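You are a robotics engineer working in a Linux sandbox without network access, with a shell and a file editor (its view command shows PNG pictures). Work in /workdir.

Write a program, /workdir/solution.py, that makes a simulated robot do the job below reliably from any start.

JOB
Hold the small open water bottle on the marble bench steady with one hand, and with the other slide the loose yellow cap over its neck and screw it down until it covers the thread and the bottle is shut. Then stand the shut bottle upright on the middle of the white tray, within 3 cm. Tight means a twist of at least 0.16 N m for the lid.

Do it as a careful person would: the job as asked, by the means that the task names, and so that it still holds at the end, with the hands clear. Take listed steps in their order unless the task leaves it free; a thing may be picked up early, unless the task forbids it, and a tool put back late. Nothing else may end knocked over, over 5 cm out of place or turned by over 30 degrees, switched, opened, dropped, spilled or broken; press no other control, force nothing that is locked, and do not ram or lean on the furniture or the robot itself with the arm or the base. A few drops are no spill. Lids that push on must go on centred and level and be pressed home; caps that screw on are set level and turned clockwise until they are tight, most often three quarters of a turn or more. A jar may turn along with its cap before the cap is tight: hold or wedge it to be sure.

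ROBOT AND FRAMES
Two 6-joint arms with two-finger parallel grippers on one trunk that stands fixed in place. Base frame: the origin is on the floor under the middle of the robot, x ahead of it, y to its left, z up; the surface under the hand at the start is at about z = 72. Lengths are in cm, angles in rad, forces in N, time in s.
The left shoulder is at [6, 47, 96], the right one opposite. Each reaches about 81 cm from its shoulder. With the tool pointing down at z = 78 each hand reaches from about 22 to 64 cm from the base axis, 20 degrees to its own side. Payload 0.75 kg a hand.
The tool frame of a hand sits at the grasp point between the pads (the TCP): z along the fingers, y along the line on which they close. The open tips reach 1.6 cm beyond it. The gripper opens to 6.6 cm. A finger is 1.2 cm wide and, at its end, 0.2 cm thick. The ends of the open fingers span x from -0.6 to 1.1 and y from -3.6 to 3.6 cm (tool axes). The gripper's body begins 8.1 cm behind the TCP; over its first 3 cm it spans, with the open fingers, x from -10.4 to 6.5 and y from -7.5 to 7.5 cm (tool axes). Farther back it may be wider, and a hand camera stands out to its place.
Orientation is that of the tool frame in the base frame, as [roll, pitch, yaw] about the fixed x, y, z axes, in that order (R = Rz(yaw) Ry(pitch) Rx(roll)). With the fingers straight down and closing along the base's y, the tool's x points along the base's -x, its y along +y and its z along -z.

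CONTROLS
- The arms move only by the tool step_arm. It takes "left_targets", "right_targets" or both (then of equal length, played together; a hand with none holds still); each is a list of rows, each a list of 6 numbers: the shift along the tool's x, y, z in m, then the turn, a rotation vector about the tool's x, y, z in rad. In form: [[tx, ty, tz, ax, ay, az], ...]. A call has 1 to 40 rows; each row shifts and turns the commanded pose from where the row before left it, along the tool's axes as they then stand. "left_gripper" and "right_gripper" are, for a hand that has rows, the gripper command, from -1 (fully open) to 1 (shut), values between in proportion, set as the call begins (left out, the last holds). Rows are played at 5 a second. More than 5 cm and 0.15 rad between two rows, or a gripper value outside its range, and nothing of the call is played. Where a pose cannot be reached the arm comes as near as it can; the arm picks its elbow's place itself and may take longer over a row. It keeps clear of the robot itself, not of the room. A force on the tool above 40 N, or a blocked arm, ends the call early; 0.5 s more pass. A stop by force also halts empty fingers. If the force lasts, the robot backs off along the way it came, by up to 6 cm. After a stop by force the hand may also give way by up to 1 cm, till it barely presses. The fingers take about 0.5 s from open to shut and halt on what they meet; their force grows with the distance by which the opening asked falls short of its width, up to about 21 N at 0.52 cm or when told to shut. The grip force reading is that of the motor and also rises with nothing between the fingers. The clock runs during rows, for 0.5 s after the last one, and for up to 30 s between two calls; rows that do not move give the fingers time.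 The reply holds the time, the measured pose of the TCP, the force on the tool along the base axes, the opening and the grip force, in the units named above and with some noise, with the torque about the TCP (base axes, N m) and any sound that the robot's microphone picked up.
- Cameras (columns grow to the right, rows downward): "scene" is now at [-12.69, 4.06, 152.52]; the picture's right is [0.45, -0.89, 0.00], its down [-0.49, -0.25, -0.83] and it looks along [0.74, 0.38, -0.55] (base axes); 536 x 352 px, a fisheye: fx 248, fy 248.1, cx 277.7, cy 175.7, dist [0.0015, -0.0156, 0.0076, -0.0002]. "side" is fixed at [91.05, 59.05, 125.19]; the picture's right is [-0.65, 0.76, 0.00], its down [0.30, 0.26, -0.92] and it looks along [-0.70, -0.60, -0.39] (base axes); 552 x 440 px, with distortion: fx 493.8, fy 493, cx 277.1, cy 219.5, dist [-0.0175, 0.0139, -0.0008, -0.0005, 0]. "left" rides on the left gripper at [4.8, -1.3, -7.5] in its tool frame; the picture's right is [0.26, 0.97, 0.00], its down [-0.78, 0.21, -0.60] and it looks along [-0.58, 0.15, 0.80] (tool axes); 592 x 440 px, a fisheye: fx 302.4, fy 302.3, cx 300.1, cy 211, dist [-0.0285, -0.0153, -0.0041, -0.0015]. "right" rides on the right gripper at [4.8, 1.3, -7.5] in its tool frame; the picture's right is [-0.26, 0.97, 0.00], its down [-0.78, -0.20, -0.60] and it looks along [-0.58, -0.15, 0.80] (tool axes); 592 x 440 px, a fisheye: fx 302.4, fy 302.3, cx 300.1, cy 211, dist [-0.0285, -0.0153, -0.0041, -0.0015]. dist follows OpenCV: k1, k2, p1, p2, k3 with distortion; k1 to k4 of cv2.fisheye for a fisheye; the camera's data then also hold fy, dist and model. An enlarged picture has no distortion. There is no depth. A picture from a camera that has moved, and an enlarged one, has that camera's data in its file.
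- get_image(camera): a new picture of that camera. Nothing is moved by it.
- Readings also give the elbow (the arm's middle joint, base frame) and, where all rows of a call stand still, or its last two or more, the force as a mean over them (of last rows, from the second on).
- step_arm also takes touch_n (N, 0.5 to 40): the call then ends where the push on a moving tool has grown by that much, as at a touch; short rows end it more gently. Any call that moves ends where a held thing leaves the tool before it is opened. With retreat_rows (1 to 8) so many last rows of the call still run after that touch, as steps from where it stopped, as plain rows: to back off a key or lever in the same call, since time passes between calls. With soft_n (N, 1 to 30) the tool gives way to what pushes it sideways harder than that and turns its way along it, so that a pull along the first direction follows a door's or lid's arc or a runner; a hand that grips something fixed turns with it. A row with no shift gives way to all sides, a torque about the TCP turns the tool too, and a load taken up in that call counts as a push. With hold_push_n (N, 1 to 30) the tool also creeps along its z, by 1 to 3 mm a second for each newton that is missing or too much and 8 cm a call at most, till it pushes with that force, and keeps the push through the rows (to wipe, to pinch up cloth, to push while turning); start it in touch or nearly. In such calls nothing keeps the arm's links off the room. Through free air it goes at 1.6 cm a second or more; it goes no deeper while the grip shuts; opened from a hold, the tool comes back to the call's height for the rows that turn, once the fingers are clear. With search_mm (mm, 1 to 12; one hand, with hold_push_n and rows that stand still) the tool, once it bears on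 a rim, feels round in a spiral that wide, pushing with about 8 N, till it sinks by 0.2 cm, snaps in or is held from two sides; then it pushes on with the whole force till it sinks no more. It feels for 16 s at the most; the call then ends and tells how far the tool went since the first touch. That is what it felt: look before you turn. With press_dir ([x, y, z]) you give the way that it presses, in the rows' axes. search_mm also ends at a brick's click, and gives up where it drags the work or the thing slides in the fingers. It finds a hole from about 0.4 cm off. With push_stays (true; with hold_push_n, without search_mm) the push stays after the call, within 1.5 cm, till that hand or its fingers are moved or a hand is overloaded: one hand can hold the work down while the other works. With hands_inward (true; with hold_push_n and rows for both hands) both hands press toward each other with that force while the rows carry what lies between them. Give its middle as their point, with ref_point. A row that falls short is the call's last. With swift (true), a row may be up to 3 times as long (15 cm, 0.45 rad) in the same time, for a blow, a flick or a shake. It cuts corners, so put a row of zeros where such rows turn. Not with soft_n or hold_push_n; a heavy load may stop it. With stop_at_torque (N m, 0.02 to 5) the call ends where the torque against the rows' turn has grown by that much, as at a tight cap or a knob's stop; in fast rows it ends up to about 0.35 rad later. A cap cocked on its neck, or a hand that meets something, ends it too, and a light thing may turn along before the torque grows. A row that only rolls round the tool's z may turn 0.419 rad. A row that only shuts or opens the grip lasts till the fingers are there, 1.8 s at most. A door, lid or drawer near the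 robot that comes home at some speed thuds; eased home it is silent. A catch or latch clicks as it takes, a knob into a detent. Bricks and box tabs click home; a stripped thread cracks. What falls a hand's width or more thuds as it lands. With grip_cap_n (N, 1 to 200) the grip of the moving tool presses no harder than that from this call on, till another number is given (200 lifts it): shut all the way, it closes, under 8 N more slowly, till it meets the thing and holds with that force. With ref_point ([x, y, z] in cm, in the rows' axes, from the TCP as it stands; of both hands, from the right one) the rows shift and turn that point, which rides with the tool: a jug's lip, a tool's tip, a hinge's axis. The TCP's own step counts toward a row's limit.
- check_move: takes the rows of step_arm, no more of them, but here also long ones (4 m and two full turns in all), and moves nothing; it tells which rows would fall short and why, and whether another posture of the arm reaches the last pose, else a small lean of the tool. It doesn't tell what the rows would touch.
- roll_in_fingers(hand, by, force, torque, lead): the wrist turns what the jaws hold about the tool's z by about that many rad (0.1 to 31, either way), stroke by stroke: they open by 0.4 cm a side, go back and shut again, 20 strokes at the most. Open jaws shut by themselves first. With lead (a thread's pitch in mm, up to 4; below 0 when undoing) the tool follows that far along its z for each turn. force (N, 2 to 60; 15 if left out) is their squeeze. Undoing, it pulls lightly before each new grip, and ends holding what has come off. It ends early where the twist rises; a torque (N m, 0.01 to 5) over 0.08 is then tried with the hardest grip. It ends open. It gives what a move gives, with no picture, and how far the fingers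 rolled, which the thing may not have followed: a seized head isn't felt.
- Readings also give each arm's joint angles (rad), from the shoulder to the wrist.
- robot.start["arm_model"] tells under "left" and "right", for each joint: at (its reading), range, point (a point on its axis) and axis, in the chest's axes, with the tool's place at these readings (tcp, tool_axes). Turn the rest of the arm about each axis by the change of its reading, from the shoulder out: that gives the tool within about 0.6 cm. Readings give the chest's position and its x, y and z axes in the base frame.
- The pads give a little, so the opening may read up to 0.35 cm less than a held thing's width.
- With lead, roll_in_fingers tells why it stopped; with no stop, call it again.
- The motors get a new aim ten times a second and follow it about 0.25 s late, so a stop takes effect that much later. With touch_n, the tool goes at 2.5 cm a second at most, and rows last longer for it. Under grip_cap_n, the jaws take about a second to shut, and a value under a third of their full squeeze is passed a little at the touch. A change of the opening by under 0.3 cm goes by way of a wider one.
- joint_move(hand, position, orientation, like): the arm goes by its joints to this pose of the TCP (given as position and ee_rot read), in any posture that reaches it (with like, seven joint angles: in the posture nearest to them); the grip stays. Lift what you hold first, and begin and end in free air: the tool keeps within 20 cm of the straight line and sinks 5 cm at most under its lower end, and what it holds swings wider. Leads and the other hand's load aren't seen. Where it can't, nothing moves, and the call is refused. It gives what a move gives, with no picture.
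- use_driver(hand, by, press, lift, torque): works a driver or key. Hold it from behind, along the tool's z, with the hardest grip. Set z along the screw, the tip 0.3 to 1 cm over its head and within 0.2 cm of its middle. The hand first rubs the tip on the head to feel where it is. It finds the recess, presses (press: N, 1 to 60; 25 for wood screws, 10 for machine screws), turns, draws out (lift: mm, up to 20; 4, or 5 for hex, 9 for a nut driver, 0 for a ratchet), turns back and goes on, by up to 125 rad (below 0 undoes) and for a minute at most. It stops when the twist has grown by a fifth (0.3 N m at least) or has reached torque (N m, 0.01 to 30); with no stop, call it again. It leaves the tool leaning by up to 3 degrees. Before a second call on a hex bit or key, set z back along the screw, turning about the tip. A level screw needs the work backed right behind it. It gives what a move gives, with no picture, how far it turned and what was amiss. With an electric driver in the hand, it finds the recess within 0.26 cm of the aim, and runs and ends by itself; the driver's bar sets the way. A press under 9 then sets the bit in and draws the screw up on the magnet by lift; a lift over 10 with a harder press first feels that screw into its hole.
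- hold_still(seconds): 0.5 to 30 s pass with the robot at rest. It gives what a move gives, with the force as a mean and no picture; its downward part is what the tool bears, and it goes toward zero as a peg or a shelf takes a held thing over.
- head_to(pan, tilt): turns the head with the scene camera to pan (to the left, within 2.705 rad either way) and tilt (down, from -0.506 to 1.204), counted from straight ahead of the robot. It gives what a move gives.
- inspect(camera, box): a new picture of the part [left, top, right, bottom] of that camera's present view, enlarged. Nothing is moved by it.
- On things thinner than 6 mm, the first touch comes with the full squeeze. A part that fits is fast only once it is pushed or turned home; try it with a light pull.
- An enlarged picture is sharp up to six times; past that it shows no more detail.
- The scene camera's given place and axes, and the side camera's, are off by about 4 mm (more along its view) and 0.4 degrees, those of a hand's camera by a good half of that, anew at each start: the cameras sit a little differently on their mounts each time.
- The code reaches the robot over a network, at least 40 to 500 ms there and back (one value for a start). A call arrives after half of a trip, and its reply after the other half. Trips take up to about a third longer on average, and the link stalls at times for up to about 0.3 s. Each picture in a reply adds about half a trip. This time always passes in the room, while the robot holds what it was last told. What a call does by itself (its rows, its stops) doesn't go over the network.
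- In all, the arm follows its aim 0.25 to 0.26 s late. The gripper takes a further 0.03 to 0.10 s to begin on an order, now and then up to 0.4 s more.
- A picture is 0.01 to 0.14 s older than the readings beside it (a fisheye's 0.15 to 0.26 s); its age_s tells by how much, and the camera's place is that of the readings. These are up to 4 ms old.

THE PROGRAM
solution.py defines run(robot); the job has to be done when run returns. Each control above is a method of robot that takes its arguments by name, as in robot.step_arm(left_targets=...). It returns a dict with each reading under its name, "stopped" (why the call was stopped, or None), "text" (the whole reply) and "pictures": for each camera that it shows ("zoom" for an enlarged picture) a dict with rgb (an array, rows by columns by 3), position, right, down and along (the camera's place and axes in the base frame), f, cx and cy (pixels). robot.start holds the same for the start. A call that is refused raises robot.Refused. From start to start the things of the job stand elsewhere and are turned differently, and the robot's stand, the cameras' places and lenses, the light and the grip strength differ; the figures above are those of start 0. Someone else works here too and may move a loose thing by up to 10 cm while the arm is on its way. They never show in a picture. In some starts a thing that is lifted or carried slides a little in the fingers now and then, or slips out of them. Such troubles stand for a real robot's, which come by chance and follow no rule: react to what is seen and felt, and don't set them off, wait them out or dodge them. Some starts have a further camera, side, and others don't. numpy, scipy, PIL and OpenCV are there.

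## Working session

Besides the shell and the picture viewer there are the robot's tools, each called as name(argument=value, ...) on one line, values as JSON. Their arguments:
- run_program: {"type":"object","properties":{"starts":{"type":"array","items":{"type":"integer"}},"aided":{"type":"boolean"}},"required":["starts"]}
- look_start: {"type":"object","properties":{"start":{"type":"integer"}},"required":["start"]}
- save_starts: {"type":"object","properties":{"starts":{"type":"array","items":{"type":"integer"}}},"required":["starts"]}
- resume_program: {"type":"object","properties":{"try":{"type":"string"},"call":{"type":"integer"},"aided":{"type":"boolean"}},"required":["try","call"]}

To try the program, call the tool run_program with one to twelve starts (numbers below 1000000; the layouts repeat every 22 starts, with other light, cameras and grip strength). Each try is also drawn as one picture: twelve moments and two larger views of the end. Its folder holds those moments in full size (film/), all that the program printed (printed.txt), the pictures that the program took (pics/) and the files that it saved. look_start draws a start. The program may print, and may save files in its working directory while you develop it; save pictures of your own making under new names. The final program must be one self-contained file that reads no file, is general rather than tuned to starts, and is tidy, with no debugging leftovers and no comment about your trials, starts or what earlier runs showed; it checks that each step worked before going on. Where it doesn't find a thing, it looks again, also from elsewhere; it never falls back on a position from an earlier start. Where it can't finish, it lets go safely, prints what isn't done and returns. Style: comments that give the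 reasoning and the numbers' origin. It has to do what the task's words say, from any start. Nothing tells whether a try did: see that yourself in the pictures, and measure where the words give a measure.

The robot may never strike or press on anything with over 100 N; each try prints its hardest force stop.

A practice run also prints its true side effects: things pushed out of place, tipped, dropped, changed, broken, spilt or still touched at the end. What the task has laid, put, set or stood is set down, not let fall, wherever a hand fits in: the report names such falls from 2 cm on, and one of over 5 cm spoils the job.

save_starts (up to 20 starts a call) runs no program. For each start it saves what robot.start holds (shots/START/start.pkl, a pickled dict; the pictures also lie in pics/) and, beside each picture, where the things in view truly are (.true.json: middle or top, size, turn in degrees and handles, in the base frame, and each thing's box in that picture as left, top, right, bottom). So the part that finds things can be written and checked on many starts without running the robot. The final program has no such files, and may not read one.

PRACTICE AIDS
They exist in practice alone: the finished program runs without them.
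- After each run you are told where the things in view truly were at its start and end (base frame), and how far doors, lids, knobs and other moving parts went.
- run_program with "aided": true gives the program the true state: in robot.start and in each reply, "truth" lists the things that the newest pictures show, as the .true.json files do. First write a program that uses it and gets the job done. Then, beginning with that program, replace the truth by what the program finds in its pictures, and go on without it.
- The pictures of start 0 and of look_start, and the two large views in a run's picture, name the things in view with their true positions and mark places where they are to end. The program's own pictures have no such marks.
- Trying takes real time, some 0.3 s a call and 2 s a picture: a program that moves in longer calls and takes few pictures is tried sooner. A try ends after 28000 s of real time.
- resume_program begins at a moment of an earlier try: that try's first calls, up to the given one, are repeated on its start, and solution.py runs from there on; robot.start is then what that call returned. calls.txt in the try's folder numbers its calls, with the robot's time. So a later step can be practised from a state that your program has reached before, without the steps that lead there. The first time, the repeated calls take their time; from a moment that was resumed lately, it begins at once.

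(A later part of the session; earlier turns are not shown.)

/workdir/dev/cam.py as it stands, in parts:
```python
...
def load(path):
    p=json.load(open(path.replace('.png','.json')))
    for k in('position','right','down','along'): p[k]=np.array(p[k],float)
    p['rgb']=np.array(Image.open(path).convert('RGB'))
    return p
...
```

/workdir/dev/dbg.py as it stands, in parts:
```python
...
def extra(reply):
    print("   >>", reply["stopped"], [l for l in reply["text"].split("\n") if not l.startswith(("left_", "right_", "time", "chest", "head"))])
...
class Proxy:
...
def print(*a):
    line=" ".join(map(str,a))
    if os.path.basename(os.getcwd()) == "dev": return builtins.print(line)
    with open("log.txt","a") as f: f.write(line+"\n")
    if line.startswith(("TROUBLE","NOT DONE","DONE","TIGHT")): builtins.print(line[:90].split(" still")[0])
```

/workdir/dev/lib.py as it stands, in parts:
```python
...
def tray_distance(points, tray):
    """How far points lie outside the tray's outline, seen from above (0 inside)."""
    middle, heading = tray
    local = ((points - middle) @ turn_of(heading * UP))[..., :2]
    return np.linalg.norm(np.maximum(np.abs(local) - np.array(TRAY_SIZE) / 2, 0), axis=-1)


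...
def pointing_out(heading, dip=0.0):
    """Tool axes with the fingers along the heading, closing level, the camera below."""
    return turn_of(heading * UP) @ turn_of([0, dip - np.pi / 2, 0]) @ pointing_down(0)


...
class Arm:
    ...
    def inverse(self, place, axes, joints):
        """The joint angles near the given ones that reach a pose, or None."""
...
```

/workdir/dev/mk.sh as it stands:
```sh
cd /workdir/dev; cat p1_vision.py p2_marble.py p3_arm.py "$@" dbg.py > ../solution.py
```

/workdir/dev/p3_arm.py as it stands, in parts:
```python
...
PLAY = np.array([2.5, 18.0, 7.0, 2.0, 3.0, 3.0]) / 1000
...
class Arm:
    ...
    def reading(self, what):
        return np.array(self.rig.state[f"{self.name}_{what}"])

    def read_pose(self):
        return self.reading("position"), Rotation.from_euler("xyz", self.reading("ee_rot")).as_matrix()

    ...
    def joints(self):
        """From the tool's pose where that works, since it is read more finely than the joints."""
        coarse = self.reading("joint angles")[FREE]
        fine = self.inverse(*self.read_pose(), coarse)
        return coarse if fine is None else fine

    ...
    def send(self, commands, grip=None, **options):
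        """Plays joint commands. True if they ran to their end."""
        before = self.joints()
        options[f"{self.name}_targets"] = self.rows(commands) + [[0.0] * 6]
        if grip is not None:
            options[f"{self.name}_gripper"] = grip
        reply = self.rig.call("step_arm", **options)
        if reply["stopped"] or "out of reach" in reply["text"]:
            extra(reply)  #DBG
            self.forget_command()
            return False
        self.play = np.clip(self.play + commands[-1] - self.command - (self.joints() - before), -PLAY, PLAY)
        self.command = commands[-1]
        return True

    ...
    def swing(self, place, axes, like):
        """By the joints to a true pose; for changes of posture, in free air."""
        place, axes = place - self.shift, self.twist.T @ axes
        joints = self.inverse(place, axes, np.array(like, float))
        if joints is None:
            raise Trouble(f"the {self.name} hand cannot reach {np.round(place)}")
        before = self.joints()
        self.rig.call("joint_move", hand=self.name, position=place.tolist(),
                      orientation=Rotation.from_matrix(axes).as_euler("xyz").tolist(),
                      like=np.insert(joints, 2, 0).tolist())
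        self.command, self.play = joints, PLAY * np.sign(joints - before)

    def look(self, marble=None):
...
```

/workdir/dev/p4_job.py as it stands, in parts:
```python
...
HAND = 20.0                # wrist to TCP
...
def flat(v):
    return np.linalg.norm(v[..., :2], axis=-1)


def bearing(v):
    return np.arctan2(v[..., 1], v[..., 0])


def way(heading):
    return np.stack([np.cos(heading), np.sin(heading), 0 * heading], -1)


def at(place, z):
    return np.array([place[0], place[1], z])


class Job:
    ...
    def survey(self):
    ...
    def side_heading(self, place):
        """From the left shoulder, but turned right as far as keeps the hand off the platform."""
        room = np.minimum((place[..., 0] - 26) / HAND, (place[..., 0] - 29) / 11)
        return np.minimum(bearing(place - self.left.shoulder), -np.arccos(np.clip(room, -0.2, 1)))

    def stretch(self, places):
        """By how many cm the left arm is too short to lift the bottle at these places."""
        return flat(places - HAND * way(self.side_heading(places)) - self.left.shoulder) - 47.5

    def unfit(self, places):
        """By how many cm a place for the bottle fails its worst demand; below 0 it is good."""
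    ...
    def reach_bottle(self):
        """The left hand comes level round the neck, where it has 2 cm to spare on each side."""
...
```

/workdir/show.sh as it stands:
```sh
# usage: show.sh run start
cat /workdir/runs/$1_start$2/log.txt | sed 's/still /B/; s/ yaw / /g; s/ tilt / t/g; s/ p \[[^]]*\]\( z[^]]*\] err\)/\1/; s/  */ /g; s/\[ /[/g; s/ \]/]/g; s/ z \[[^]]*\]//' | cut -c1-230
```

```bash
cd /workdir; cat dev/p1_vision.py; cat dev/p2_marble.py
```

```text
import cv2
import numpy as np
from scipy.optimize import least_squares
from scipy.spatial.transform import Rotation

# Sizes in cm, measured on the things and in enlarged pictures of them.
BENCH = 72.0                      # height of the marble
CAP_R, CAP_H = 1.58, 1.3
CAP_TOP_R, CAP_SHOULDER = 1.53, 0.55   # its rounded upper rim: radius, height over the middle
RING_R, RING_H = 1.59, 0.45       # the yellow band that stays under the thread
RING_UP = 19.85                   # its middle, over the bottle's foot
LIP_UP = 21.3
# The cap's middle over the band's: resting on the lip, over the neck, screwed home.
ON_LIP, SEATED, HOME = LIP_UP - RING_UP + CAP_H / 2, 1.42, 1.15
BODY_R = 3.2
LABEL_UP = (7.0, 11.5)
TRAY_SIZE, TRAY_RIM = (23.1, 29.7), 1.9
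SPAN = 6.6                        # of the open fingers
UP = np.array([0.0, 0.0, 1.0])


def turn_of(vector):
    return Rotation.from_rotvec(vector).as_matrix()


def vector_of(turn):
    return Rotation.from_matrix(turn).as_rotvec()


def unit(v):
    return v / np.linalg.norm(v, axis=-1, keepdims=True)


def circle(radius, count, height=0.0):
    a = np.arange(count) * 2 * np.pi / count
    return np.c_[radius * np.cos(a), radius * np.sin(a), np.full(count, height)]


# ---------------------------------------------------------------- pictures

class View:
    """A picture with its lens and the pose from which it was taken."""

    def __init__(self, picture):
        self.rgb = picture["rgb"].astype(np.float32)
        self.place = np.array(picture["position"], float)
        axes = np.c_[picture["right"], picture["down"], picture["along"]]
        self.axes = Rotation.from_matrix(axes).as_matrix()
        self.focal = np.array([picture["f"], picture.get("fy", picture["f"])])
        self.middle = np.array([picture["cx"], picture["cy"]]) - 0.5   # to pixel middles
        self.fisheye = picture["dist"] if picture.get("model") == "fisheye" else None

    def _bend(self, angle):
        return 1 + sum(k * angle ** (2 * i + 2) for i, k in enumerate(self.fisheye))

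    def pixels(self, points):
        c = (points - self.place) @ self.axes
        if self.fisheye is None:
            scale = 1 / np.maximum(c[..., 2], 1e-3)
        else:
            off = np.maximum(np.hypot(c[..., 0], c[..., 1]), 1e-9)
            angle = np.minimum(np.arctan2(off, c[..., 2]), 1.4)
            scale = angle * self._bend(angle) / off
        return c[..., :2] * scale[..., None] * self.focal + self.middle

    def rays(self, pixels):
        flat = (np.asarray(pixels, float) - self.middle) / self.focal
        if self.fisheye is not None:
            angle = bent = np.maximum(np.linalg.norm(flat, axis=-1), 1e-9)
            for _ in range(10):
                angle = np.minimum(bent / self._bend(angle), 1.4)
            flat = flat * (np.tan(angle) / bent)[..., None]
        return unit(np.concatenate([flat, np.ones_like(flat[..., :1])], -1)) @ self.axes.T

    def at_height(self, pixels, z):
        rays = self.rays(pixels)
        return self.place + rays * ((z - self.place[2]) / rays[..., 2])[..., None]

    def colours(self, points):
        return sample(self.rgb, self.pixels(points))


def sample(image, pixels):
    """Image values at a table of pixel places; black beyond the border."""
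    pixels = np.clip(pixels, -9, 9999).astype(np.float32)
    return cv2.remap(image, pixels[..., 0], pixels[..., 1], cv2.INTER_LINEAR)


def blue_share(rgb):
    """Blue over red: about 0.16 for the cap, 0.55 for marble, over 0.85 for white."""
    return (rgb[..., 2] + 2) / (rgb[..., 0] + 2)


def is_yellow(rgb):
    green = rgb[..., 1] / (rgb[..., 0] + 1)
    return (blue_share(rgb) < 0.33) & (green > 0.62) & (green < 1.0) & (rgb[..., 0] > 60)


def is_pale(rgb):
    return (blue_share(rgb) > 0.76) & (rgb[..., 2] > 60)


def yellow_pixels(view, most=3000):
    found = np.argwhere(is_yellow(view.rgb))[:, ::-1]
    return found[::len(found) // most + 1]


def on_bench(points):
    """Within the part of the bench that the arms can work on."""
    return (points[:, 0] > 17) & (points[:, 0] < 70) & (np.abs(points[:, 1]) < 55)


def find_cap(view, z=BENCH + CAP_H / 2):
    """The middle of a cap-sized yellow patch at this height, or None."""
    spots = view.at_height(yellow_pixels(view), z)
    spots = spots[on_bench(spots)]
    if not len(spots):
        return None
    inside = np.r_[circle(0.5, 6), circle(1.25, 18)]
    around = circle(2.6, 24)
    score = (is_yellow(view.colours(spots[:, None] + inside)).mean(1)
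             - is_yellow(view.colours(spots[:, None] + around)).mean(1))
    best = spots[score.argmax()]
    near = (score > score.max() - 0.1) & (np.linalg.norm(spots - best, axis=1) < 1.5)
    return spots[near].mean(0) if score.max() > 0.75 else None


def bottle_guesses(view):
    """Places, best first, where something pale and as slim as the bottle stands."""
    spots = np.mgrid[20:68, -45:45, 0:1].reshape(3, -1).T + BENCH * UP
    back = unit((view.place - spots) * [1, 1, 0])
    across = np.cross(UP, back)

    def pale(side, front, heights):
        base = spots + side * across + front * back
        return is_pale(view.colours(base[:, None] + heights[:, None] * UP)).mean(1)

    heights = np.arange(3.0, 12.0)
    score = (np.mean([pale(side, 2.5, heights) for side in (-2, 0, 2)], 0)
             - np.mean([pale(side, 0, heights) for side in (-4.5, 4.5)], 0)
             - 0.5 * pale(0, 0, np.array([-6.0, -5.0, 18.0, 19.0])))
    guesses = []
    while score.max() > 0.3 and len(guesses) < 4:
        guesses.append(spots[score.argmax()])
        score[np.linalg.norm(spots - guesses[-1], axis=1) < 6] = 0
    return guesses


def find_ring(view, foot=BENCH):
    """The middle of the yellow band, known by the label under it, or None."""
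    spots = view.at_height(yellow_pixels(view), foot + RING_UP)
    spots = spots[on_bench(spots)]
    if not len(spots):
        return None
    # Only the half that faces the camera shows plainly. Each yellow pixel is
    # tried as the nearest point of that half.
    back = unit((view.place - spots) * [1, 1, 0])
    across = np.cross(UP, back)
    spots = spots - RING_R * back

    def arc(radius, half_angle, drop=0.0):
        a = np.linspace(-half_angle, half_angle, 15)[:, None]
        rim = np.cos(a) * back[:, None] + np.sin(a) * across[:, None]
        return view.colours(spots[:, None] + radius * rim - drop * UP)

    band = is_yellow(arc(RING_R - 0.05, 1.4)).mean(1) - is_yellow(arc(RING_R + 0.4, 1.4, 0.4)).mean(1)
    label = np.mean([is_pale(arc(BODY_R, 0.8, RING_UP - up)).mean(1)
                     for up in np.linspace(*LABEL_UP, 4)], 0)
    score = band * (label > 0.5)
    return spots[score.argmax()] if score.max() > 0.5 else None


def find_tray(view):
    """The tray's middle and heading, or None. Dark parts (the robot) count neither way."""
    cell = 0.5
    xs, ys = np.arange(0, 85, cell), np.arange(-35, 70, cell)
    grid = np.stack(np.broadcast_arrays(xs[:, None], ys, BENCH + TRAY_RIM), -1)
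    rgb = view.colours(grid)
    vote = np.where(is_pale(rgb), 1, np.where((rgb[..., 0] > 60) & (blue_share(rgb) < 0.7), -1, 0))
    span = np.arange(-22, 22.1, cell)
    offsets = np.stack(np.broadcast_arrays(span[:, None], span, 0), -1)
    best = (0, None)
    for heading in np.radians(np.arange(0, 180, 3)):
        out = tray_distance(offsets, (np.zeros(3), heading))
        shape = np.where(out <= 0, 1, np.where(out < 2, -1, 0)).astype(np.float32)
        score = cv2.filter2D(vote.astype(np.float32), -1, shape, borderType=cv2.BORDER_CONSTANT)
        share = score.max() / np.abs(shape).sum()
        if share > best[0]:
            best = (share, (grid[np.unravel_index(score.argmax(), score.shape)], heading))
    return best[1] if best[0] > 0.55 else None


def tray_distance(points, tray):
    """How far points lie outside the tray's outline, seen from above (0 inside)."""
    middle, heading = tray
    local = ((points - middle) @ turn_of(heading * UP))[..., :2]
    return np.linalg.norm(np.maximum(np.abs(local) - np.array(TRAY_SIZE) / 2, 0), axis=-1)


def fit_edges(view, rim, middle, axis, leeway, reaches):
    """Moves a round yellow thing till its outline lies on the yellow edges in the picture.

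    rim(middle, axes) gives points of the outline and the way that is outward at each, both
    counted from the middle along the thing's own axes. leeway is how far the middle (cm, three
    numbers) and the axis (rad) may be off; reaches are the search widths (cm) of each round.
    Returns the middle, the axis and the share of the outline that was found.
    """
    axes = Rotation.align_vectors([axis], [UP])[0].as_matrix()
    change, spread = np.zeros(5), np.r_[leeway, leeway[-1]]
    yellowness = view.rgb[..., 0] * 0.55 - view.rgb[..., 2]      # zero on marble
    yellowness = cv2.GaussianBlur(np.maximum(yellowness, 0), (0, 0), 1.0)

    def pose(change):
        return middle + change[:3], axes @ turn_of([*change[3:], 0])

    def drawn(change, points):
        at, turned = pose(change)
        return view.pixels(at + points @ turned.T)

    for reach in reaches:
        points, outward = rim(*pose(change))
        start = drawn(change, points)
        per_cm = view.focal[0] / np.linalg.norm(pose(change)[0] - view.place)
        normal = unit(drawn(change, points + 0.01 * outward) - start)
        steps = np.arange(-reach * per_cm, reach * per_cm + 0.1, 0.5)
        lines = start[:, None] + steps[:, None] * normal[:, None]
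        profile = sample(yellowness, lines)
        fall = (profile[:, :-4] - profile[:, 4:]) * is_yellow(sample(view.rgb, lines[:, 2:-2] - 2.5 * normal[:, None]))
        best = np.clip(fall.argmax(1), 1, fall.shape[1] - 2)
        rows = np.arange(len(best))
        found = fall[rows, best] > 3
        if found.sum() < 10:
            return middle, axis, 0.0
        edge = steps[best + 2] + 0.5 * np.clip(peak_offset(*(fall[rows, best + k] for k in (-1, 0, 1))), -1, 1)

        def misses(change):
            return (((drawn(change, points) - start) * normal).sum(1) - edge)[found] / per_cm

        # Edges scatter by about 0.02 cm; neighbours share their errors, hence the loose 0.1.
        def costs(change):
            soft = max(0.02, reach / 6)
            miss = misses(change)
            return np.r_[np.sign(miss) * soft * np.sqrt(np.log1p((miss / soft) ** 2)) / 0.1, change / spread]

        change = least_squares(costs, change).x
    debug_fit(view, drawn(change, points), (start + edge[:, None] * normal)[found])  #DBG
    at, turned = pose(change)
    return at, turned[:, 2], (np.abs(misses(change)) < 0.05).sum() / len(points)


def fit_cap(view, middle, axis, leeway, reaches=(0.5, 0.25, 0.12)):
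    """The cap seen from above: its lower rim bounds it in front, its upper rim behind."""
    def rim(at, axes):
        outward = circle(1, 72)
        facing = outward @ unit((view.place - at) @ axes * [1, 1, 0])
        points = np.where(facing[:, None] > 0, CAP_R * outward - CAP_H / 2 * UP,
                          CAP_TOP_R * outward + CAP_SHOULDER * UP)
        keep = np.abs(facing) > 0.2
        return points[keep], outward[keep]
    return fit_edges(view, rim, middle, axis, leeway, reaches)


def fit_ring(view, middle, leeway, reaches=(0.5, 0.25, 0.12)):
    """The band seen from above: the lower edge of the half that faces the camera."""
    def rim(at, axes):
        outward = circle(1, 120)
        outward = outward[outward @ unit((view.place - at) @ axes * [1, 1, 0]) > 0]
        return RING_R * outward - RING_H / 2 * UP, outward
    middle, _, share = fit_edges(view, rim, middle, UP, (*leeway, 1e-4), reaches)
    return middle, share


def best_shift(view, image, outline, outward, rounds):
    """The shift that lays an outline where the image is lower inside it than outside.

    Each round tries a grid round the last result: (step, steps each way per axis, distance
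    of the samples from the outline). Returns the shift and the mean contrast there.
    """
    image, shift = cv2.GaussianBlur(image, (0, 0), 1.0), np.zeros(3)
    for step, counts, apart in rounds:
        shifts = shift + step * np.mgrid[tuple(np.s_[-n:n + 1] for n in counts)].reshape(3, -1).T
        outside, inside = (sample(image, view.pixels(shifts[:, None] + outline + way * outward))
                           for way in (apart, -apart))
        contrast = (outside - inside).mean(1)
        shift = shifts[contrast.argmax()]
    return shift, contrast.max()


def find_neck(view, guess, capped):
    """The band's middle as seen from below, by the outline of the yellow, or None."""
    outward = circle(1, 48)
    facing = outward @ unit((view.place - guess) * [1, 1, 0])
    front, sides = outward[facing > 0], outward[np.abs(facing + 0.15) < 0.35]
    radius, height = (CAP_TOP_R, HOME + CAP_SHOULDER) if capped else (RING_R, RING_H / 2)
    outline = guess + np.r_[radius * front + height * UP, RING_R * sides - RING_H / 4 * UP]
    shift, contrast = best_shift(view, np.minimum(blue_share(view.rgb), 0.65), outline, np.r_[front, sides],
                                 ((0.15, (17, 17, 7), 0.14), (0.04, (9, 9, 9), 0.08)))
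    print("   neck score", round(float(contrast), 3), shift)  #DBG
    return guess + shift if contrast > 0.1 else None


def find_tips(view, place, axes):
    """How far the open, dark fingertips lie from where the camera's data put them (tool axes)."""
    corners = np.array([[-0.25, 0, 0.9], [-0.1, 0, 1.6], [0.85, 0, 1.6], [1.08, 0, 0.9]])
    edges = np.diff(corners, axis=0)
    outline = (corners[:-1, None] + np.linspace(0.1, 0.9, 6)[:, None] * edges[:, None]).reshape(-1, 3)
    outline = np.r_[outline + [0, SPAN / 2, 0], outline - [0, SPAN / 2, 0]]
    outward = np.tile(np.repeat(unit(np.cross(edges, [0, 1, 0])), 6, 0), (2, 1))
    shift, contrast = best_shift(view, np.log(view.rgb.sum(2) + 30), place + outline @ axes.T,
                                 outward @ axes.T, ((0.08, (10, 10, 10), 0.1), (0.02, (6, 6, 6), 0.1)))
    print("   tips", round(float(contrast), 3), shift @ axes)  #DBG
    return shift @ axes if contrast > 0.4 else np.zeros(3)


def peak_offset(before, peak, after):
    """Where a parabola through three samples has its top."""
    return 0.5 * (before - after) / np.minimum(before - 2 * peak + after, -1e-9)


class Marble:
    """The veins of the bench as the head camera sees them: a map to find a hand camera by.

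    The arms' readings are off by degrees, the head camera only by tenths of one. So a hand
    picture is laid flat on the bench and its pose is changed till the veins meet the map's.
    """

    CELL = 0.15
    XS, YS = np.arange(18, 85, CELL), np.arange(-66, 48, CELL)

    def __init__(self, views):
        self.grid = np.stack(np.broadcast_arrays(self.XS[:, None], self.YS, BENCH), -1)
        veins, seen = zip(*map(self.veins, views))
        self.map = sum(veins) / np.maximum(sum(seen), 1)

    def veins(self, view):
        """Fine contrast of the marble seen from above, and where marble is seen at all."""
        rgb = cv2.GaussianBlur(view.colours(self.grid), (0, 0), 1.0) + 1
        share, light = blue_share(rgb), rgb.sum(2)
        seen = (share > 0.38) & (share < 0.74) & (light > 120)
        seen = cv2.erode(seen.astype(np.uint8), np.ones((5, 5), np.uint8)).astype(np.float32)
        grey = np.log(rgb[..., 1] + rgb[..., 2]) * seen
        smooth = cv2.GaussianBlur(grey, (0, 0), 6) / (cv2.GaussianBlur(seen, (0, 0), 6) + 1e-6)
        return np.clip((grey - smooth) * seen, -0.06, 0.06), seen   # clipped: shadows' edges

    def matches(self, view, half, reach):
        """Pairs of places: a patch of the picture, and where the map has that patch."""
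        veins, seen = self.veins(view)
        pairs = []
        for i in range(half, len(self.XS) - half, half):
            for j in range(half, len(self.YS) - half, half):
                box = np.s_[i - half:i + half, j - half:j + half]
                if seen[box].mean() < 0.8:
                    continue
                top, left = max(i - half - reach, 0), max(j - half - reach, 0)
                area = self.map[top:i + half + reach, left:j + half + reach]
                fit = cv2.matchTemplate(area, veins[box], cv2.TM_CCORR)
                a, b = np.unravel_index(fit.argmax(), fit.shape)
                if not (0 < a < fit.shape[0] - 1 and 0 < b < fit.shape[1] - 1):
                    continue
                full = np.linalg.norm(veins[box]) * np.linalg.norm(area[a:a + 2 * half, b:b + 2 * half])
                if fit[a, b] > 0.45 * full:
                    slip = [top + a + half - i + peak_offset(*fit[a - 1:a + 2, b]),
                            left + b + half - j + peak_offset(*fit[a, b - 1:b + 2]), 0]
                    pairs.append((self.grid[i, j], self.grid[i, j] + self.CELL * np.array(slip)))
        return np.array(pairs)

    def locate(self, view):
        """Puts the view at its true pose. False, with the view unchanged, if it can't."""
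        place, axes = view.place, view.axes
        change = np.zeros(6)
        for half, reach, slack in ((24, 44, 3.0), (16, 8, 1.2), (16, 4, 0.8)):   # in cells
            pairs = self.matches(view, half, reach)
            if len(pairs) < 12:
                break
            rays = (pairs[:, 0] - view.place) @ view.axes

            def misses(change):
                eye, way = place + change[3:], rays @ (turn_of(change[:3]) @ axes).T
                hit = eye + way * ((BENCH - eye[2]) / way[:, 2])[:, None]
                return (hit - pairs[:, 1])[:, :2] / self.CELL

            for scale in (10 * slack, 3 * slack, slack):
                change = least_squares(lambda c: np.r_[misses(c).ravel(), c[:3] * 10, c[3:]],
                                       change, loss="cauchy", f_scale=scale).x
            view.place, view.axes = place + change[3:], turn_of(change[:3]) @ axes
        else:
            good = np.linalg.norm(misses(change), axis=1) < 1.5
            self.last = (int(good.sum()), len(good))  #DBG
            if good.sum() >= 50 and good.mean() > 0.5:
                return True
        view.place, view.axes = place, axes
        return False
```

```bash
cd /workdir; ls runs | tail -20; sh show.sh 022 7 | tail -60
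```

```text
019_start1
020_start0
020_start1
020_start2
020_start3
020_start4
020_start5
021_start10
021_start2
021_start3
021_start5
021_start7
021_start9
022_start2
022_start3
022_start6
022_start7
022_start8
022_start9
023_start8
 tips 0.878 [-0.26 -0.08 0.04]
 tips 0.773 [-0.22 -0.16 0.1]
survey ring [42.22 -9.33 91.85] cap [39.92 -24.72 72.65] tray (array([46. , 16.5, 73.9]), np.float64(0.9424777960769379)) B[41.1, -9.4, 82.6] -122.0 t0; lid [39.0, -25.0, 72.6] -90.0 t0;
 check [42.18 -9.32 91.85] B[41.1, -9.4, 82.6] -122.0 t0; lid [39.0, -25.0, 72.6] -90.0 t0;
 look left True (229, 275) shift [1.17 0.36 0.41] twist [-2.66 2.38 2.22]
 check [42.25 -9.28 91.85] B[41.1, -9.4, 82.6] -122.0 t0; lid [39.0, -25.0, 72.6] -90.0 t0;
 neck score 0.134 [-0.18 0.07 -0.11]
 check [42.25 -9.33 91.85] B[41.1, -9.4, 82.6] -122.0 t0; lid [39.0, -25.0, 72.6] -90.0 t0;
 neck score 0.165 [0.01 -0.05 -0.03]
 check [42.32 -9.33 91.85] B[41.1, -9.4, 82.6] -122.0 t0; lid [39.0, -25.0, 72.6] -90.0 t0;
 neck score 0.192 [-0.14 0.06 -0.13]
 neck score 0.182 [-0.07 0.03 -0.25]
[33.0] body left err [0.05 -0.02 0.16] F [-7.6 10.4 10.2] T [0.31 0.28 0.] w 6.61 0.0 B[41.1, -9.4, 82.6] -122.0 t0; lid [39.0, -25.0, 72.6] -90.0 t0;
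[35.0] held left err [0.09 -0.01 0.18] F [-4. 5.7 7.7] T [0.4 0.4 0.03] w 5.86 26.7 B[41.1, -9.4, 82.7] -122.0 t0; lid [39.0, -25.0, 72.6] -90.0 t0;
 check None B[41.1, -9.4, 82.7] -122.0 t0; lid [39.0, -25.0, 72.6] -90.0 t0;
TROUBLE: the bottle is not where it was B[41.1, -9.4, 82.7] -122.0 t0; lid [39.0, -25.0, 72.6] -90.0 t0;
survey ring [42.25 -9.33 91.85] cap [39.92 -24.72 72.65] tray (array([46. , 16.5, 73.9]), np.float64(0.9424777960769379)) B[41.1, -9.4, 82.6] -122.0 t0; lid [39.0, -25.0, 72.6] -90.0 t0;
 check [42.18 -9.32 91.85] B[41.1, -9.4, 82.6] -122.0 t0; lid [39.0, -25.0, 72.6] -90.0 t0;
 >> None ["left hand out of reach, approached as far as the arm can: row 2 (row 2: the arm can't take that pose from this posture; short by 1.9 cm and 0.0 rad)", "left joints allow a turn about the tool's z of: [5.061, -3.316]"]
TROUBLE: the left hand was stopped on its way B[41.1, -9.4, 82.6] -122.0 t0; lid [39.0, -25.0, 72.6] -90.0 t0;
survey ring [42.25 -9.33 91.85] cap [39.92 -24.72 72.65] tray (array([46. , 16.5, 73.9]), np.float64(0.9424777960769379)) B[41.1, -9.4, 82.6] -122.0 t0; lid [39.0, -25.0, 72.6] -90.0 t0;
 check [42.18 -9.32 91.85] B[41.1, -9.4, 82.6] -122.0 t0; lid [39.0, -25.0, 72.6] -90.0 t0;
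 >> None ["left hand out of reach, approached as far as the arm can: row 2 (row 2: the arm can't take that pose from this posture; short by 1.9 cm and 0.0 rad)", "left joints allow a turn about the tool's z of: [5.061, -3.142]"]
TROUBLE: the left hand was stopped on its way B[41.1, -9.4, 82.6] -122.0 t0; lid [39.0, -25.0, 72.6] -90.0 t0;
survey ring [42.18 -9.32 91.85] cap [39.94 -24.73 72.65] tray (array([46. , 16.5, 73.9]), np.float64(0.9424777960769379)) B[41.1, -9.4, 82.6] -122.0 t0; lid [39.0, -25.0, 72.6] -90.0 t0;
 check [42.18 -9.32 91.85] B[41.1, -9.4, 82.6] -122.0 t0; lid [39.0, -25.0, 72.6] -90.0 t0;
 >> None ["left hand out of reach, approached as far as the arm can: row 2 (row 2: the arm can't take that pose from this posture; short by 2.0 cm and 0.0 rad)", "left joints allow a turn about the tool's z of: [4.538, -2.967]"]
TROUBLE: the left hand was stopped on its way B[41.1, -9.4, 82.6] -122.0 t0; lid [39.0, -25.0, 72.6] -90.0 t0;
survey ring [42.18 -9.32 91.85] cap [39.94 -24.73 72.65] tray (array([46. , 16.5, 73.9]), np.float64(0.9424777960769379)) B[41.1, -9.4, 82.6] -122.0 t0; lid [39.0, -25.0, 72.6] -90.0 t0;
 check [42.18 -9.32 91.85] B[41.1, -9.4, 82.6] -122.0 t0; lid [39.0, -25.0, 72.6] -90.0 t0;
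 >> None ["left hand out of reach, approached as far as the arm can: row 2 (row 2: the arm can't take that pose from this posture; short by 1.9 cm and 0.0 rad)", "left joints allow a turn about the tool's z of: [4.887, -2.967]"]
TROUBLE: the left hand was stopped on its way B[41.1, -9.4, 82.6] -122.0 t0; lid [39.0, -25.0, 72.6] -90.0 t0;
survey ring [42.18 -9.32 91.85] cap [39.94 -24.73 72.65] tray (array([46. , 16.5, 73.9]), np.float64(0.9424777960769379)) B[41.1, -9.4, 82.6] -122.0 t0; lid [39.0, -25.0, 72.6] -90.0 t0;
 check [42.18 -9.32 91.85] B[41.1, -9.4, 82.6] -122.0 t0; lid [39.0, -25.0, 72.6] -90.0 t0;
 >> None ["left hand out of reach, approached as far as the arm can: row 2 (row 2: the arm can't take that pose from this posture; short by 2.2 cm and 0.017 rad)", "left joints allow a turn about the tool's z of: [4.712, -2.793]"]
TROUBLE: the left hand was stopped on its way B[41.1, -9.4, 82.6] -122.0 t0; lid [39.0, -25.0, 72.6] -90.0 t0;
survey ring [42.18 -9.32 91.85] cap [39.94 -24.73 72.65] tray (array([46. , 16.5, 73.9]), np.float64(0.9424777960769379)) B[41.1, -9.4, 82.6] -122.0 t0; lid [39.0, -25.0, 72.6] -90.0 t0;
 check [42.32 -9.33 91.85] B[41.1, -9.4, 82.6] -122.0 t0; lid [39.0, -25.0, 72.6] -90.0 t0;
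 >> None ["left hand out of reach, approached as far as the arm can: row 2 (row 2: the arm can't take that pose from this posture; short by 2.3 cm and 0.0 rad)", "left joints allow a turn about the tool's z of: [4.887, -3.316]"]
TROUBLE: the left hand was stopped on its way B[41.1, -9.4, 82.6] -122.0 t0; lid [39.0, -25.0, 72.6] -90.0 t0;
survey ring [42.32 -9.33 91.85] cap [39.94 -24.73 72.65] tray (array([46. , 16.5, 73.9]), np.float64(0.9424777960769379)) B[41.1, -9.4, 82.6] -122.0 t0; lid [39.0, -25.0, 72.6] -90.0 t0;
 check [42.18 -9.32 91.85] B[41.1, -9.4, 82.6] -122.0 t0; lid [39.0, -25.0, 72.6] -90.0 t0;
 >> None ["left hand out of reach, approached as far as the arm can: row 2 (row 2: the arm can't take that pose from this posture; short by 2.0 cm and 0.017 rad)", "left joints allow a turn about the tool's z of: [4.538, -3.142]"]
TROUBLE: the left hand was stopped on its way B[41.1, -9.4, 82.6] -122.0 t0; lid [39.0, -25.0, 72.6] -90.0 t0;
survey ring [42.18 -9.32 91.85] cap [39.94 -24.73 72.65] tray (array([46. , 16.5, 73.9]), np.float64(0.9424777960769379)) B[41.1, -9.4, 82.6] -122.0 t0; lid [39.0, -25.0, 72.6] -90.0 t0;
 check [42.25 -9.33 91.85] B[41.1, -9.4, 82.6] -122.0 t0; lid [39.0, -25.0, 72.6] -90.0 t0;
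 >> None ["left hand out of reach, approached as far as the arm can: row 2 (row 2: the arm can't take that pose from this posture; short by 1.9 cm and 0.0 rad)", "left joints allow a turn about the tool's z of: [4.887, -2.618]"]
TROUBLE: the left hand was stopped on its way B[41.1, -9.4, 82.6] -122.0 t0; lid [39.0, -25.0, 72.6] -90.0 t0;
survey ring [42.18 -9.32 91.85] cap [39.92 -24.72 72.65] tray (array([46. , 16.5, 73.9]), np.float64(0.9424777960769379)) B[41.1, -9.4, 82.6] -122.0 t0; lid [39.0, -25.0, 72.6] -90.0 t0;
 check [42.32 -9.33 91.85] B[41.1, -9.4, 82.6] -122.0 t0; lid [39.0, -25.0, 72.6] -90.0 t0;
 >> None ["left hand out of reach, approached as far as the arm can: row 2 (row 2: the arm can't take that pose from this posture; short by 2.0 cm and 0.0 rad)", "left joints allow a turn about the tool's z of: [4.712, -2.967]"]
TROUBLE: the left hand was stopped on its way B[41.1, -9.4, 82.6] -122.0 t0; lid [39.0, -25.0, 72.6] -90.0 t0;
NOT DONE
```

```bash
cd /workdir; cat runs/022_start7/calls.txt | cut -c1-260 | head -90; ls runs/022_start7
```

```text
1 3.2 s step_arm
2 7.0 s step_arm
3 8.4 s head_to
4 8.7 s get_image
5 9.0 s inspect
6 9.4 s inspect
7 10.1 s inspect
8 13.2 s joint_move
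9 13.4 s inspect
10 15.4 s step_arm
11 15.7 s get_image
12 16.6 s inspect
13 18.7 s step_arm
14 19.0 s get_image
15 19.7 s inspect
16 21.4 s step_arm
17 21.7 s get_image
18 22.4 s inspect
19 24.1 s step_arm
20 24.3 s get_image
21 26.1 s step_arm
22 27.3 s step_arm
23 28.6 s step_arm
24 28.9 s get_image
25 30.6 s step_arm
26 33.0 s step_arm
27 35.0 s step_arm
28 35.2 s inspect
29 37.2 s step_arm
30 39.9 s step_arm
31 43.4 s joint_move
32 44.7 s head_to
33 44.9 s get_image
34 45.3 s inspect
35 45.7 s inspect
36 46.3 s inspect
37 49.3 s joint_move
38 49.6 s inspect
39 51.1 s step_arm
40 55.8 s step_arm
41 57.1 s head_to
42 57.4 s get_image
43 57.8 s inspect
44 58.1 s inspect
45 58.8 s inspect
46 61.8 s joint_move
47 62.0 s inspect
48 63.5 s step_arm
49 68.2 s step_arm
50 69.4 s head_to
51 69.7 s get_image
52 70.1 s inspect
53 70.4 s inspect
54 71.2 s inspect
55 74.2 s joint_move
56 74.5 s inspect
57 76.0 s step_arm
58 80.7 s step_arm
59 81.9 s head_to
60 82.2 s get_image
61 82.6 s inspect
62 83.0 s inspect
63 83.7 s inspect
64 86.6 s joint_move
65 86.9 s inspect
66 88.4 s step_arm
67 93.2 s step_arm
68 94.5 s head_to
69 94.7 s get_image
70 95.1 s inspect
71 95.5 s inspect
72 96.3 s inspect
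73 99.2 s joint_move
74 99.5 s inspect
75 101.0 s step_arm
76 105.7 s step_arm
77 107.0 s head_to
78 107.2 s get_image
79 107.6 s inspect
80 108.0 s inspect
81 108.7 s inspect
82 111.7 s joint_move
83 112.0 s inspect
84 113.4 s step_arm
85 118.0 s step_arm
86 119.2 s head_to
87 119.5 s get_image
88 119.9 s inspect
89 120.3 s inspect
90 121.0 s inspect
calls.txt
film
film.png
log.txt
pics
printed.txt
solution.py
```

```bash
cd /workdir; python - <<'E'
import re
s=open('dev/p3_arm.py').read()
s=s.replace("""        self.command, self.play = joints, PLAY * np.sign(joints - before)
""","""        print("  swing", self.name, "asked", joints, "got", self.reading("joint angles"), "place", place, self.read_pose()[0])  #DBG
        self.command, self.play = joints, PLAY * np.sign(joints - before)
""")
s=s.replace("""            extra(reply)  #DBG
""","""            extra(reply); print("     from", before, "cmds", commands[0], commands[1 % len(commands)], commands[-1], "now", self.joints())  #DBG
""")
open('dev/p3_arm.py','w').write(s)
E
cat > dev/e13.py <<'E'

def run(robot):
    robot = Proxy(robot, robot.start)
    job = Job(robot)
    print(job.left.limits)
    for k in range(2):
        try:
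            job.survey()
            job.reach_bottle()
        except Trouble as t:
            print("TROUBLE", t)
E
sh dev/mk.sh p4_job.py e13.py
```

```text
(no output)
```

run_program(starts=[7], aided=true)

```text
start 7: the program ran to its end; ended at 38 s after 30 calls; force stops 0; side effects: none; picture: runs/024_start7/film.png
truly, at the start (base frame, cm): still water bottle middle [41.1, -9.4, 82.6], turned -122.0 degrees; white tray middle [44.9, 16.5, 72.9], turned -127.0 degrees; lid middle [39.0, -25.0, 72.6], turned -90.0 degrees
truly, at the end (base frame, cm): still water bottle middle [41.1, -9.4, 82.6], turned -122.0 degrees; white tray middle [44.9, 16.5, 72.9], turned -127.0 degrees; lid middle [39.0, -25.0, 72.6], turned -90.0 degrees; flask lid middle [72.5, -5.9, 101.2], turned -87.0 degrees; steel flask middle [72.6, -7.5, 86.6], turned -87.0 degrees
TROUBLE the left hand was stopped on its way
```

```bash
cd /workdir; cat runs/024_start7/log.txt | cut -c1-330
```

```text
   tips 0.878 [-0.26 -0.08  0.04]
   tips 0.773 [-0.22 -0.16  0.1 ]
[[-3.05 -1.82  0.03 -3.05 -1.83 -3.05]
 [ 3.05  1.22  3.11  3.05  2.2   3.05]]
survey ring [42.21 -9.36 91.85] cap [ 39.96 -24.73  72.65] tray (array([46. , 16.5, 73.9]), np.float64(0.9424777960769379)) still [41.1, -9.4, 82.6] yaw -122.0 tilt 0; lid [39.0, -25.0, 72.6] yaw -90.0 tilt 0;
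  swing left asked [ 1.    0.1   1.88  0.    0.1  -0.  ] got [ 0.99  0.1   0.    1.89  0.03  0.11 -0.04] place [ 35.18   1.57 104.  ] [ 35.14   2.   103.2 ]
  check [42.16 -9.35 91.85] still [41.1, -9.4, 82.6] yaw -122.0 tilt 0; lid [39.0, -25.0, 72.6] yaw -90.0 tilt 0;
  look left True (240, 271) shift [1.12 0.36 0.41] twist [-2.65  2.37  2.23]
  check [42.22 -9.36 91.85] still [41.1, -9.4, 82.6] yaw -122.0 tilt 0; lid [39.0, -25.0, 72.6] yaw -90.0 tilt 0;
   neck score 0.141 [-0.22  0.11 -0.11]
  check [42.29 -9.36 91.85] still [41.1, -9.4, 82.6] yaw -122.0 tilt 0; lid [39.0, -25.0, 72.6] yaw -90.0 tilt 0;
   neck score 0.17 [-0.02 -0.02 -0.06]
  check [42.29 -9.36 91.85] still [41.1, -9.4, 82.6] yaw -122.0 tilt 0; lid [39.0, -25.0, 72.6] yaw -90.0 tilt 0;
   neck score 0.202 [-0.1  -0.05 -0.06]
  swing left asked [ 0.43 -0.68  2.04 -0.06  1.76  0.37] got [ 0.42 -0.67  0.    2.04 -0.06  1.76  0.37] place [ 20.54  41.68 109.36] [ 20.84  41.56 109.15]
survey ring [42.29 -9.36 91.85] cap [ 39.93 -24.74  72.65] tray (array([46. , 16.5, 73.9]), np.float64(0.9424777960769379)) still [41.1, -9.4, 82.6] yaw -122.0 tilt 0; lid [39.0, -25.0, 72.6] yaw -90.0 tilt 0;
  swing left asked [ 1.04  0.09  1.89 -0.25  0.11  0.2 ] got [ 1.03  0.09  0.    1.91 -0.23  0.12  0.17] place [ 33.8    1.24 103.36] [ 33.78   1.72 102.57]
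  check [42.16 -9.35 91.85] still [41.1, -9.4, 82.6] yaw -122.0 tilt 0; lid [39.0, -25.0, 72.6] yaw -90.0 tilt 0;
   >> None ["left hand out of reach, approached as far as the arm can: row 2 (row 2: the arm can't take that pose from this posture; short by 1.8 cm and 0.0 rad)", "left joints allow a turn about the tool's z of: [4.363, -2.967]"]
     from [ 1.03  0.09  1.91 -0.23  0.12  0.18] cmds [ 1.04  0.13  1.94 -0.65  0.04  0.6 ] [ 1.04  0.16  1.97 -2.55  0.04  2.51] [ 1.04  0.25  2.02 -3.02  0.19  2.97] now [ 1.03  0.14  1.94 -0.41  0.04  0.36]
TROUBLE the left hand was stopped on its way
```

```bash
cd /workdir/dev; cat mklib.sh; sh mklib.sh; cat > t8.py <<'E'
import pickle
from lib import *
S=pickle.load(open('../shots/7/start.pkl','rb'))
class R: start=S
job=Job(R)
L=job.left
for ring in ([42,-9],[30,-12],[29,-5],[35,-18],[48,-3],[50,5],[33,5],[36,15],[45,25]):
    ring=np.array([*ring,91.85])
    h=job.side_heading(ring); ahead=way(h); so=ring-13*ahead
    wrist=so-HAND*ahead-L.shoulder
    print(ring[:2],'heading',round(float(h),2),'bear',round(float(bearing(ring-L.shoulder)),2),'stretch',round(float(job.stretch(ring)),1))
    for z,dip in ((104,0.5),(104,0),(101,0),(95,0.5),(95,0.3),(91,0.4),(91,0)):
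        q=L.inverse(at(so,z),pointing_out(h,dip),np.array([-bearing(wrist),0.2,2.2,0,-0.8,0]))
        print('   ',z,dip,q)
E
python t8.py
```

```text
cd /workdir/dev; cat p1_vision.py p2_marble.py p3_arm.py dbg.py > lib.pyTraceback (most recent call last):
  File "/workdir/dev/t8.py", line 5, in <module>
    job=Job(R)
        ^^^
NameError: name 'Job' is not defined
```

```bash
cd /workdir/dev; echo 'cd /workdir/dev; cat p1_vision.py p2_marble.py p3_arm.py p4_job.py dbg.py > lib.py' > mklib.sh; sh mklib.sh; python t8.py
```

```text
   tips 0.878 [-0.26 -0.08  0.04]
   tips 0.773 [-0.22 -0.16  0.1 ]
[42. -9.] heading -1.0 bear -1.0 stretch -0.9
    104 0.5 [ 1.    0.08  1.89  0.    0.1  -0.  ]
    104 0 [ 1.    0.19  2.13 -0.   -0.74 -0.  ]
    101 0 [ 1.    0.27  2.15 -0.   -0.84 -0.  ]
    95 0.5 [ 1.    0.24  2.02 -0.   -0.19 -0.  ]
    95 0.3 [ 1.    0.29  2.11 -0.   -0.53 -0.  ]
    91 0.4 [ 1.    0.36  2.1  -0.   -0.48 -0.  ]
    91 0 [ 1.    0.56  2.15 -0.   -1.14 -0.  ]
[ 30. -12.] heading -1.48 bear -1.18 stretch -2.6
    104 0.5 [ 0.93  0.07  1.91 -1.87 -0.5   1.63]
    104 0 [ 0.89  0.19  2.13 -0.77 -0.91  0.54]
    101 0 [ 0.89  0.26  2.15 -0.73 -0.98  0.46]
    95 0.5 [ 0.93  0.23  2.04 -1.33 -0.49  1.01]
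    95 0.3 [ 0.91  0.28  2.12 -0.92 -0.71  0.59]
    91 0.4 [ 0.92  0.35  2.11 -0.94 -0.65  0.58]
    91 0 [ 0.89  0.56  2.15 -0.63 -1.21  0.25]
[29. -5.] heading -1.57 bear -1.15 stretch -8.1
    104 0.5 [ 0.75 -0.06  2.06 -1.85 -0.73  1.46]
    104 0 [ 0.69  0.09  2.27 -1.04 -1.11  0.65]
    101 0 [ 0.69  0.18  2.29 -1.   -1.16  0.55]
    95 0.5 [ 0.75  0.12  2.2  -1.48 -0.7   0.98]
    95 0.3 [ 0.71  0.19  2.27 -1.17 -0.9   0.65]
    91 0.4 [ 0.73  0.27  2.26 -1.18 -0.83  0.61]
    91 0 [ 0.69  0.51  2.29 -0.91 -1.36  0.27]
[ 35. -18.] heading -1.15 bear -1.15 stretch 3.7
    104 0.5 [ 1.15  0.22  1.7   0.    0.15 -0.  ]
    104 0 [ 1.15  0.31  1.94 -0.   -0.68 -0.  ]
    101 0 [ 1.15  0.37  1.96 -0.   -0.76 -0.  ]
    95 0.5 [ 1.15  0.36  1.83 -0.   -0.12 -0.  ]
    95 0.3 [ 1.15  0.4   1.92 -0.   -0.45 -0.  ]
    91 0.4 [ 1.15  0.46  1.9  -0.   -0.39 -0.  ]
    91 0 [ 1.15  0.63  1.96 -0.   -1.02 -0.  ]
[48. -3.] heading -0.87 bear -0.87 stretch -2.2
    104 0.5 [ 0.87  0.05  1.94  0.    0.08 -0.  ]
    104 0 [ 0.87  0.16  2.17 -0.   -0.76 -0.  ]
    101 0 [ 0.87  0.24  2.2  -0.   -0.86 -0.  ]
    95 0.5 [ 0.87  0.21  2.07 -0.   -0.21 -0.  ]
    95 0.3 [ 0.87  0.26  2.16 -0.   -0.55 -0.  ]
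    91 0.4 [ 0.87  0.33  2.15 -0.   -0.51 -0.  ]
    91 0 [ 0.87  0.54  2.2  -0.   -1.17 -0.  ]
[50.  5.] heading -0.76 bear -0.76 stretch -6.7
    104 0.5 [ 0.76 -0.09  2.11  0.    0.06 -0.  ]
    104 0 [ 0.76  0.04  2.34 -0.   -0.81 -0.  ]
    101 0 [ 0.76  0.13  2.37 -0.   -0.93 -0.  ]
    95 0.5 [ 0.76  0.09  2.25 -0.   -0.26 -0.  ]
    95 0.3 [ 0.76  0.15  2.33 -0.   -0.62 -0.  ]
    91 0.4 [ 0.76  0.24  2.32 -0.   -0.58 -0.  ]
    91 0 [ 0.76  0.49  2.37 -0.   -1.28 -0.  ]
[33.  5.] heading -1.21 bear -1.0 stretch -16.8
    104 0.5 [ 0.69 -0.4   2.4  -1.85 -0.47  1.61]
    104 0 [ 0.62 -0.22  2.64 -0.73 -0.99  0.45]
    101 0 [ 0.62 -0.09  2.68 -0.67 -1.11  0.33]
    95 0.5 [ 0.69 -0.17  2.57 -1.09 -0.52  0.76]
    95 0.3 [ 0.65 -0.07  2.65 -0.77 -0.82  0.4 ]
    91 0.4 [ 0.67  0.04  2.65 -0.73 -0.8   0.32]
    91 0 [ 0.62  0.42  2.68 -0.59 -1.53  0.02]
[36. 15.] heading -1.05 bear -0.82 stretch -22.7
    104 0.5 [ 0.36 -0.61  2.54 -1.94 -0.64  1.65]
    104 0 [ 0.25 -0.41  2.8  -0.95 -1.07  0.59]
    101 0 [ 0.25 -0.26  2.84 -0.88 -1.19  0.42]
    95 0.5 [ 0.36 -0.36  2.74 -1.3  -0.62  0.87]
    95 0.3 [ 0.29 -0.23  2.82 -0.98 -0.91  0.47]
    91 0.4 [ 0.32 -0.09  2.83 -0.9  -0.89  0.34]
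    91 0 [ 0.25  0.43  2.84 -0.8  -1.67 -0.1 ]
[45. 25.] heading -0.51 bear -0.51 stretch -22.7
    104 0.5 [ 0.51 -0.68  2.57 -0.    0.18 -0.  ]
    104 0 [ 0.51 -0.52  2.86  0.   -0.78 -0.  ]
    101 0 [ 0.51 -0.34  2.91  0.   -1.   -0.  ]
    95 0.5 [ 0.51 -0.43  2.78  0.   -0.28 -0.  ]
    95 0.3 [ 0.51 -0.3   2.89  0.   -0.72 -0.  ]
    91 0.4 [ 0.51 -0.13  2.88  0.   -0.78 -0.  ]
    91 0 [ 0.51  0.46  2.91  0.   -1.8  -0.  ]
```

```bash
cd /workdir/dev; cat > t9.py <<'E'
import pickle,json,glob
from lib import *
import builtins
S=pickle.load(open('../shots/7/start.pkl','rb'))
class R: start=S
job=Job(R)
L=job.left
for s in range(22):
    T={}
    for f in glob.glob(f'../shots/{s}/pics/*.true.json'):
        d=json.load(open(f))
        for t in (d if isinstance(d,list) else d.get('things',[])): T[t['name']]=t
    if not T: print(s,'none');continue
    g=lambda n: np.array(T[n].get('centre',T[n].get('middle'))) if n in T else np.full(3,np.nan)
    b,c,t=g('still water bottle'),g('lid'),g('white tray')
    job.tray=(t,np.radians(T['white tray']['yaw'])) if 'white tray' in T else None
    job.cap=c
    print(s,'b',b[:2],'c',c[:2],'t',t[:2],'L',round(float(flat(b-L.shoulder)),1),'R',round(float(flat(b-job.right.shoulder)),1),'stretch',round(float(job.stretch(b)),1),'cap',round(float(flat(b-c)),1),'traydist',round(float(tray_distance(b,job.tray)),1),'unfit',round(float(job.unfit(b)),1),'tray R',round(float(flat(t-job.right.shoulder)),1))
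print(L.points, L.rest_place, L.rest)
E
python t9.py
```

```text
   tips 0.878 [-0.26 -0.08  0.04]
   tips 0.773 [-0.22 -0.16  0.1 ]
0 b [ 36.8 -11.2] c [ 39. -20.] t [41.6 23.5] L 65.8 R 47.2 stretch -1.7 cap 9.1 traydist 22.7 unfit 34.3 tray R 79.0
1 b [52.4 -7.5] c [ 39. -20.] t [47.2 25.3] L 71.6 R 60.9 stretch 4.1 cap 18.3 traydist 21.2 unfit 8.4 tray R 83.2
2 b [ 54.1 -11.1] c [ 39. -20.] t [37.4 21.8] L 75.4 R 60.0 stretch 7.9 cap 17.5 traydist 18.3 unfit 7.9 tray R 75.6
3 b [33.4 -5.2] c [ 39. -20.] t [37.4 16.8] L 58.9 R 50.0 stretch -8.4 cap 15.8 traydist 6.0 unfit -1.5 tray R 71.1
4 b [39.9 -3.2] c [ 39. -20.] t [43.1 24.1] L 60.6 R 55.4 stretch -6.9 cap 16.8 traydist 9.4 unfit 2.9 tray R 80.2
5 b [31.8 -5.5] c [ 39. -20.] t [40.3 22.3] L 58.5 R 48.9 stretch -8.4 cap 16.2 traydist 10.9 unfit -2.8 tray R 77.3
6 b [ 41.7 -12.6] c [ 39. -25.] t [35.8 11. ] L 69.5 R 49.6 stretch 2.0 cap 12.7 traydist 6.3 unfit 2.0 tray R 65.2
7 b [41.1 -9.4] c [ 39. -25.] t [44.9 16.5] L 66.4 R 51.4 stretch -1.1 cap 15.7 traydist 11.4 unfit -1.1 tray R 74.5
8 b [ 34.8 -19. ] c [ 44. -20.] t [40.3 19.2] L 72.0 R 40.2 stretch 4.5 cap 9.3 traydist 19.8 unfit 32.5 tray R 74.6
9 b [41.4 -7.4] c [ 39. -25.] t [39.8 16.4] L 64.9 R 53.1 stretch -2.6 cap 17.8 traydist 12.2 unfit 0.6 tray R 71.9
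10 b [47.7 -4.2] c [ 39. -20.] t [40.5 34.1] L 66.0 R 59.8 stretch -1.5 cap 18.0 traydist 23.6 unfit 7.3 tray R 88.1
11 b [ 41.7 -10.2] c [ 44. -20.] t [47.3 15.4] L 67.4 R 51.3 stretch -0.1 cap 10.1 traydist 10.6 unfit 24.3 tray R 74.8
12 b [ 39.3 -10. ] c [ 39. -20.] t [43.1 12.7] L 66.0 R 49.8 stretch -1.5 cap 10.0 traydist 8.3 unfit 25.0 tray R 70.3
13 b [ 56.5 -10.8] c [ 39. -25.] t [33.2 16. ] L 76.7 R 62.1 stretch 9.2 cap 22.5 traydist 19.4 unfit 9.6 tray R 68.6
14 b [51.1 -7. ] c [ 39. -15.] t [34.6 16.5] L 70.3 R 60.3 stretch 2.8 cap 14.5 traydist 16.8 unfit 7.8 tray R 69.6
15 b [40.4 -8.8] c [ 39. -20.] t [42.2 18. ] L 65.5 R 51.4 stretch -2.0 cap 11.3 traydist 10.4 unfit 12.1 tray R 74.4
16 b [ 35.2 -12.2] c [ 39. -20.] t [41.9 13. ] L 66.0 R 45.4 stretch -1.5 cap 8.7 traydist 14.5 unfit 38.2 tray R 69.9
17 b [ 51.8 -14.9] c [ 44. -25.] t [46.7 12.7] L 77.0 R 55.9 stretch 9.5 cap 12.8 traydist 11.6 unfit 9.5 tray R 72.3
18 b [ 26.4 -16.4] c [ 39. -20.] t [34.1  8.4] L 66.6 R 36.8 stretch 2.6 cap 13.1 traydist 11.1 unfit 2.6 tray R 62.1
19 b [ 49.7 -10.1] c [ 39. -25.] t [35.5 23.2] L 71.9 R 57.2 stretch 4.4 cap 18.3 traydist 17.4 unfit 4.7 tray R 76.2
20 b [ 32.1 -10.4] c [ 39. -15.] t [40.7 28.4] L 63.0 R 45.0 stretch -4.2 cap 8.3 traydist 23.1 unfit 42.1 tray R 83.0
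21 b [39.2 -9.1] c [ 39. -20.] t [34.1 17.5] L 65.2 R 50.4 stretch -2.3 cap 10.9 traydist 8.3 unfit 16.0 tray R 70.4
[[  6.01  46.99  91.21]
 [  6.01  46.99  96.01]
 [ 13.19  34.3  122.9 ]
 [ 22.94  17.06 125.68]
 [ 27.82   8.44 127.07]
 [ 27.75   8.55 116.59]] [ 27.7    8.66 107.09] [ 1.06  0.3   1.13 -0.    1.72  1.05]
```

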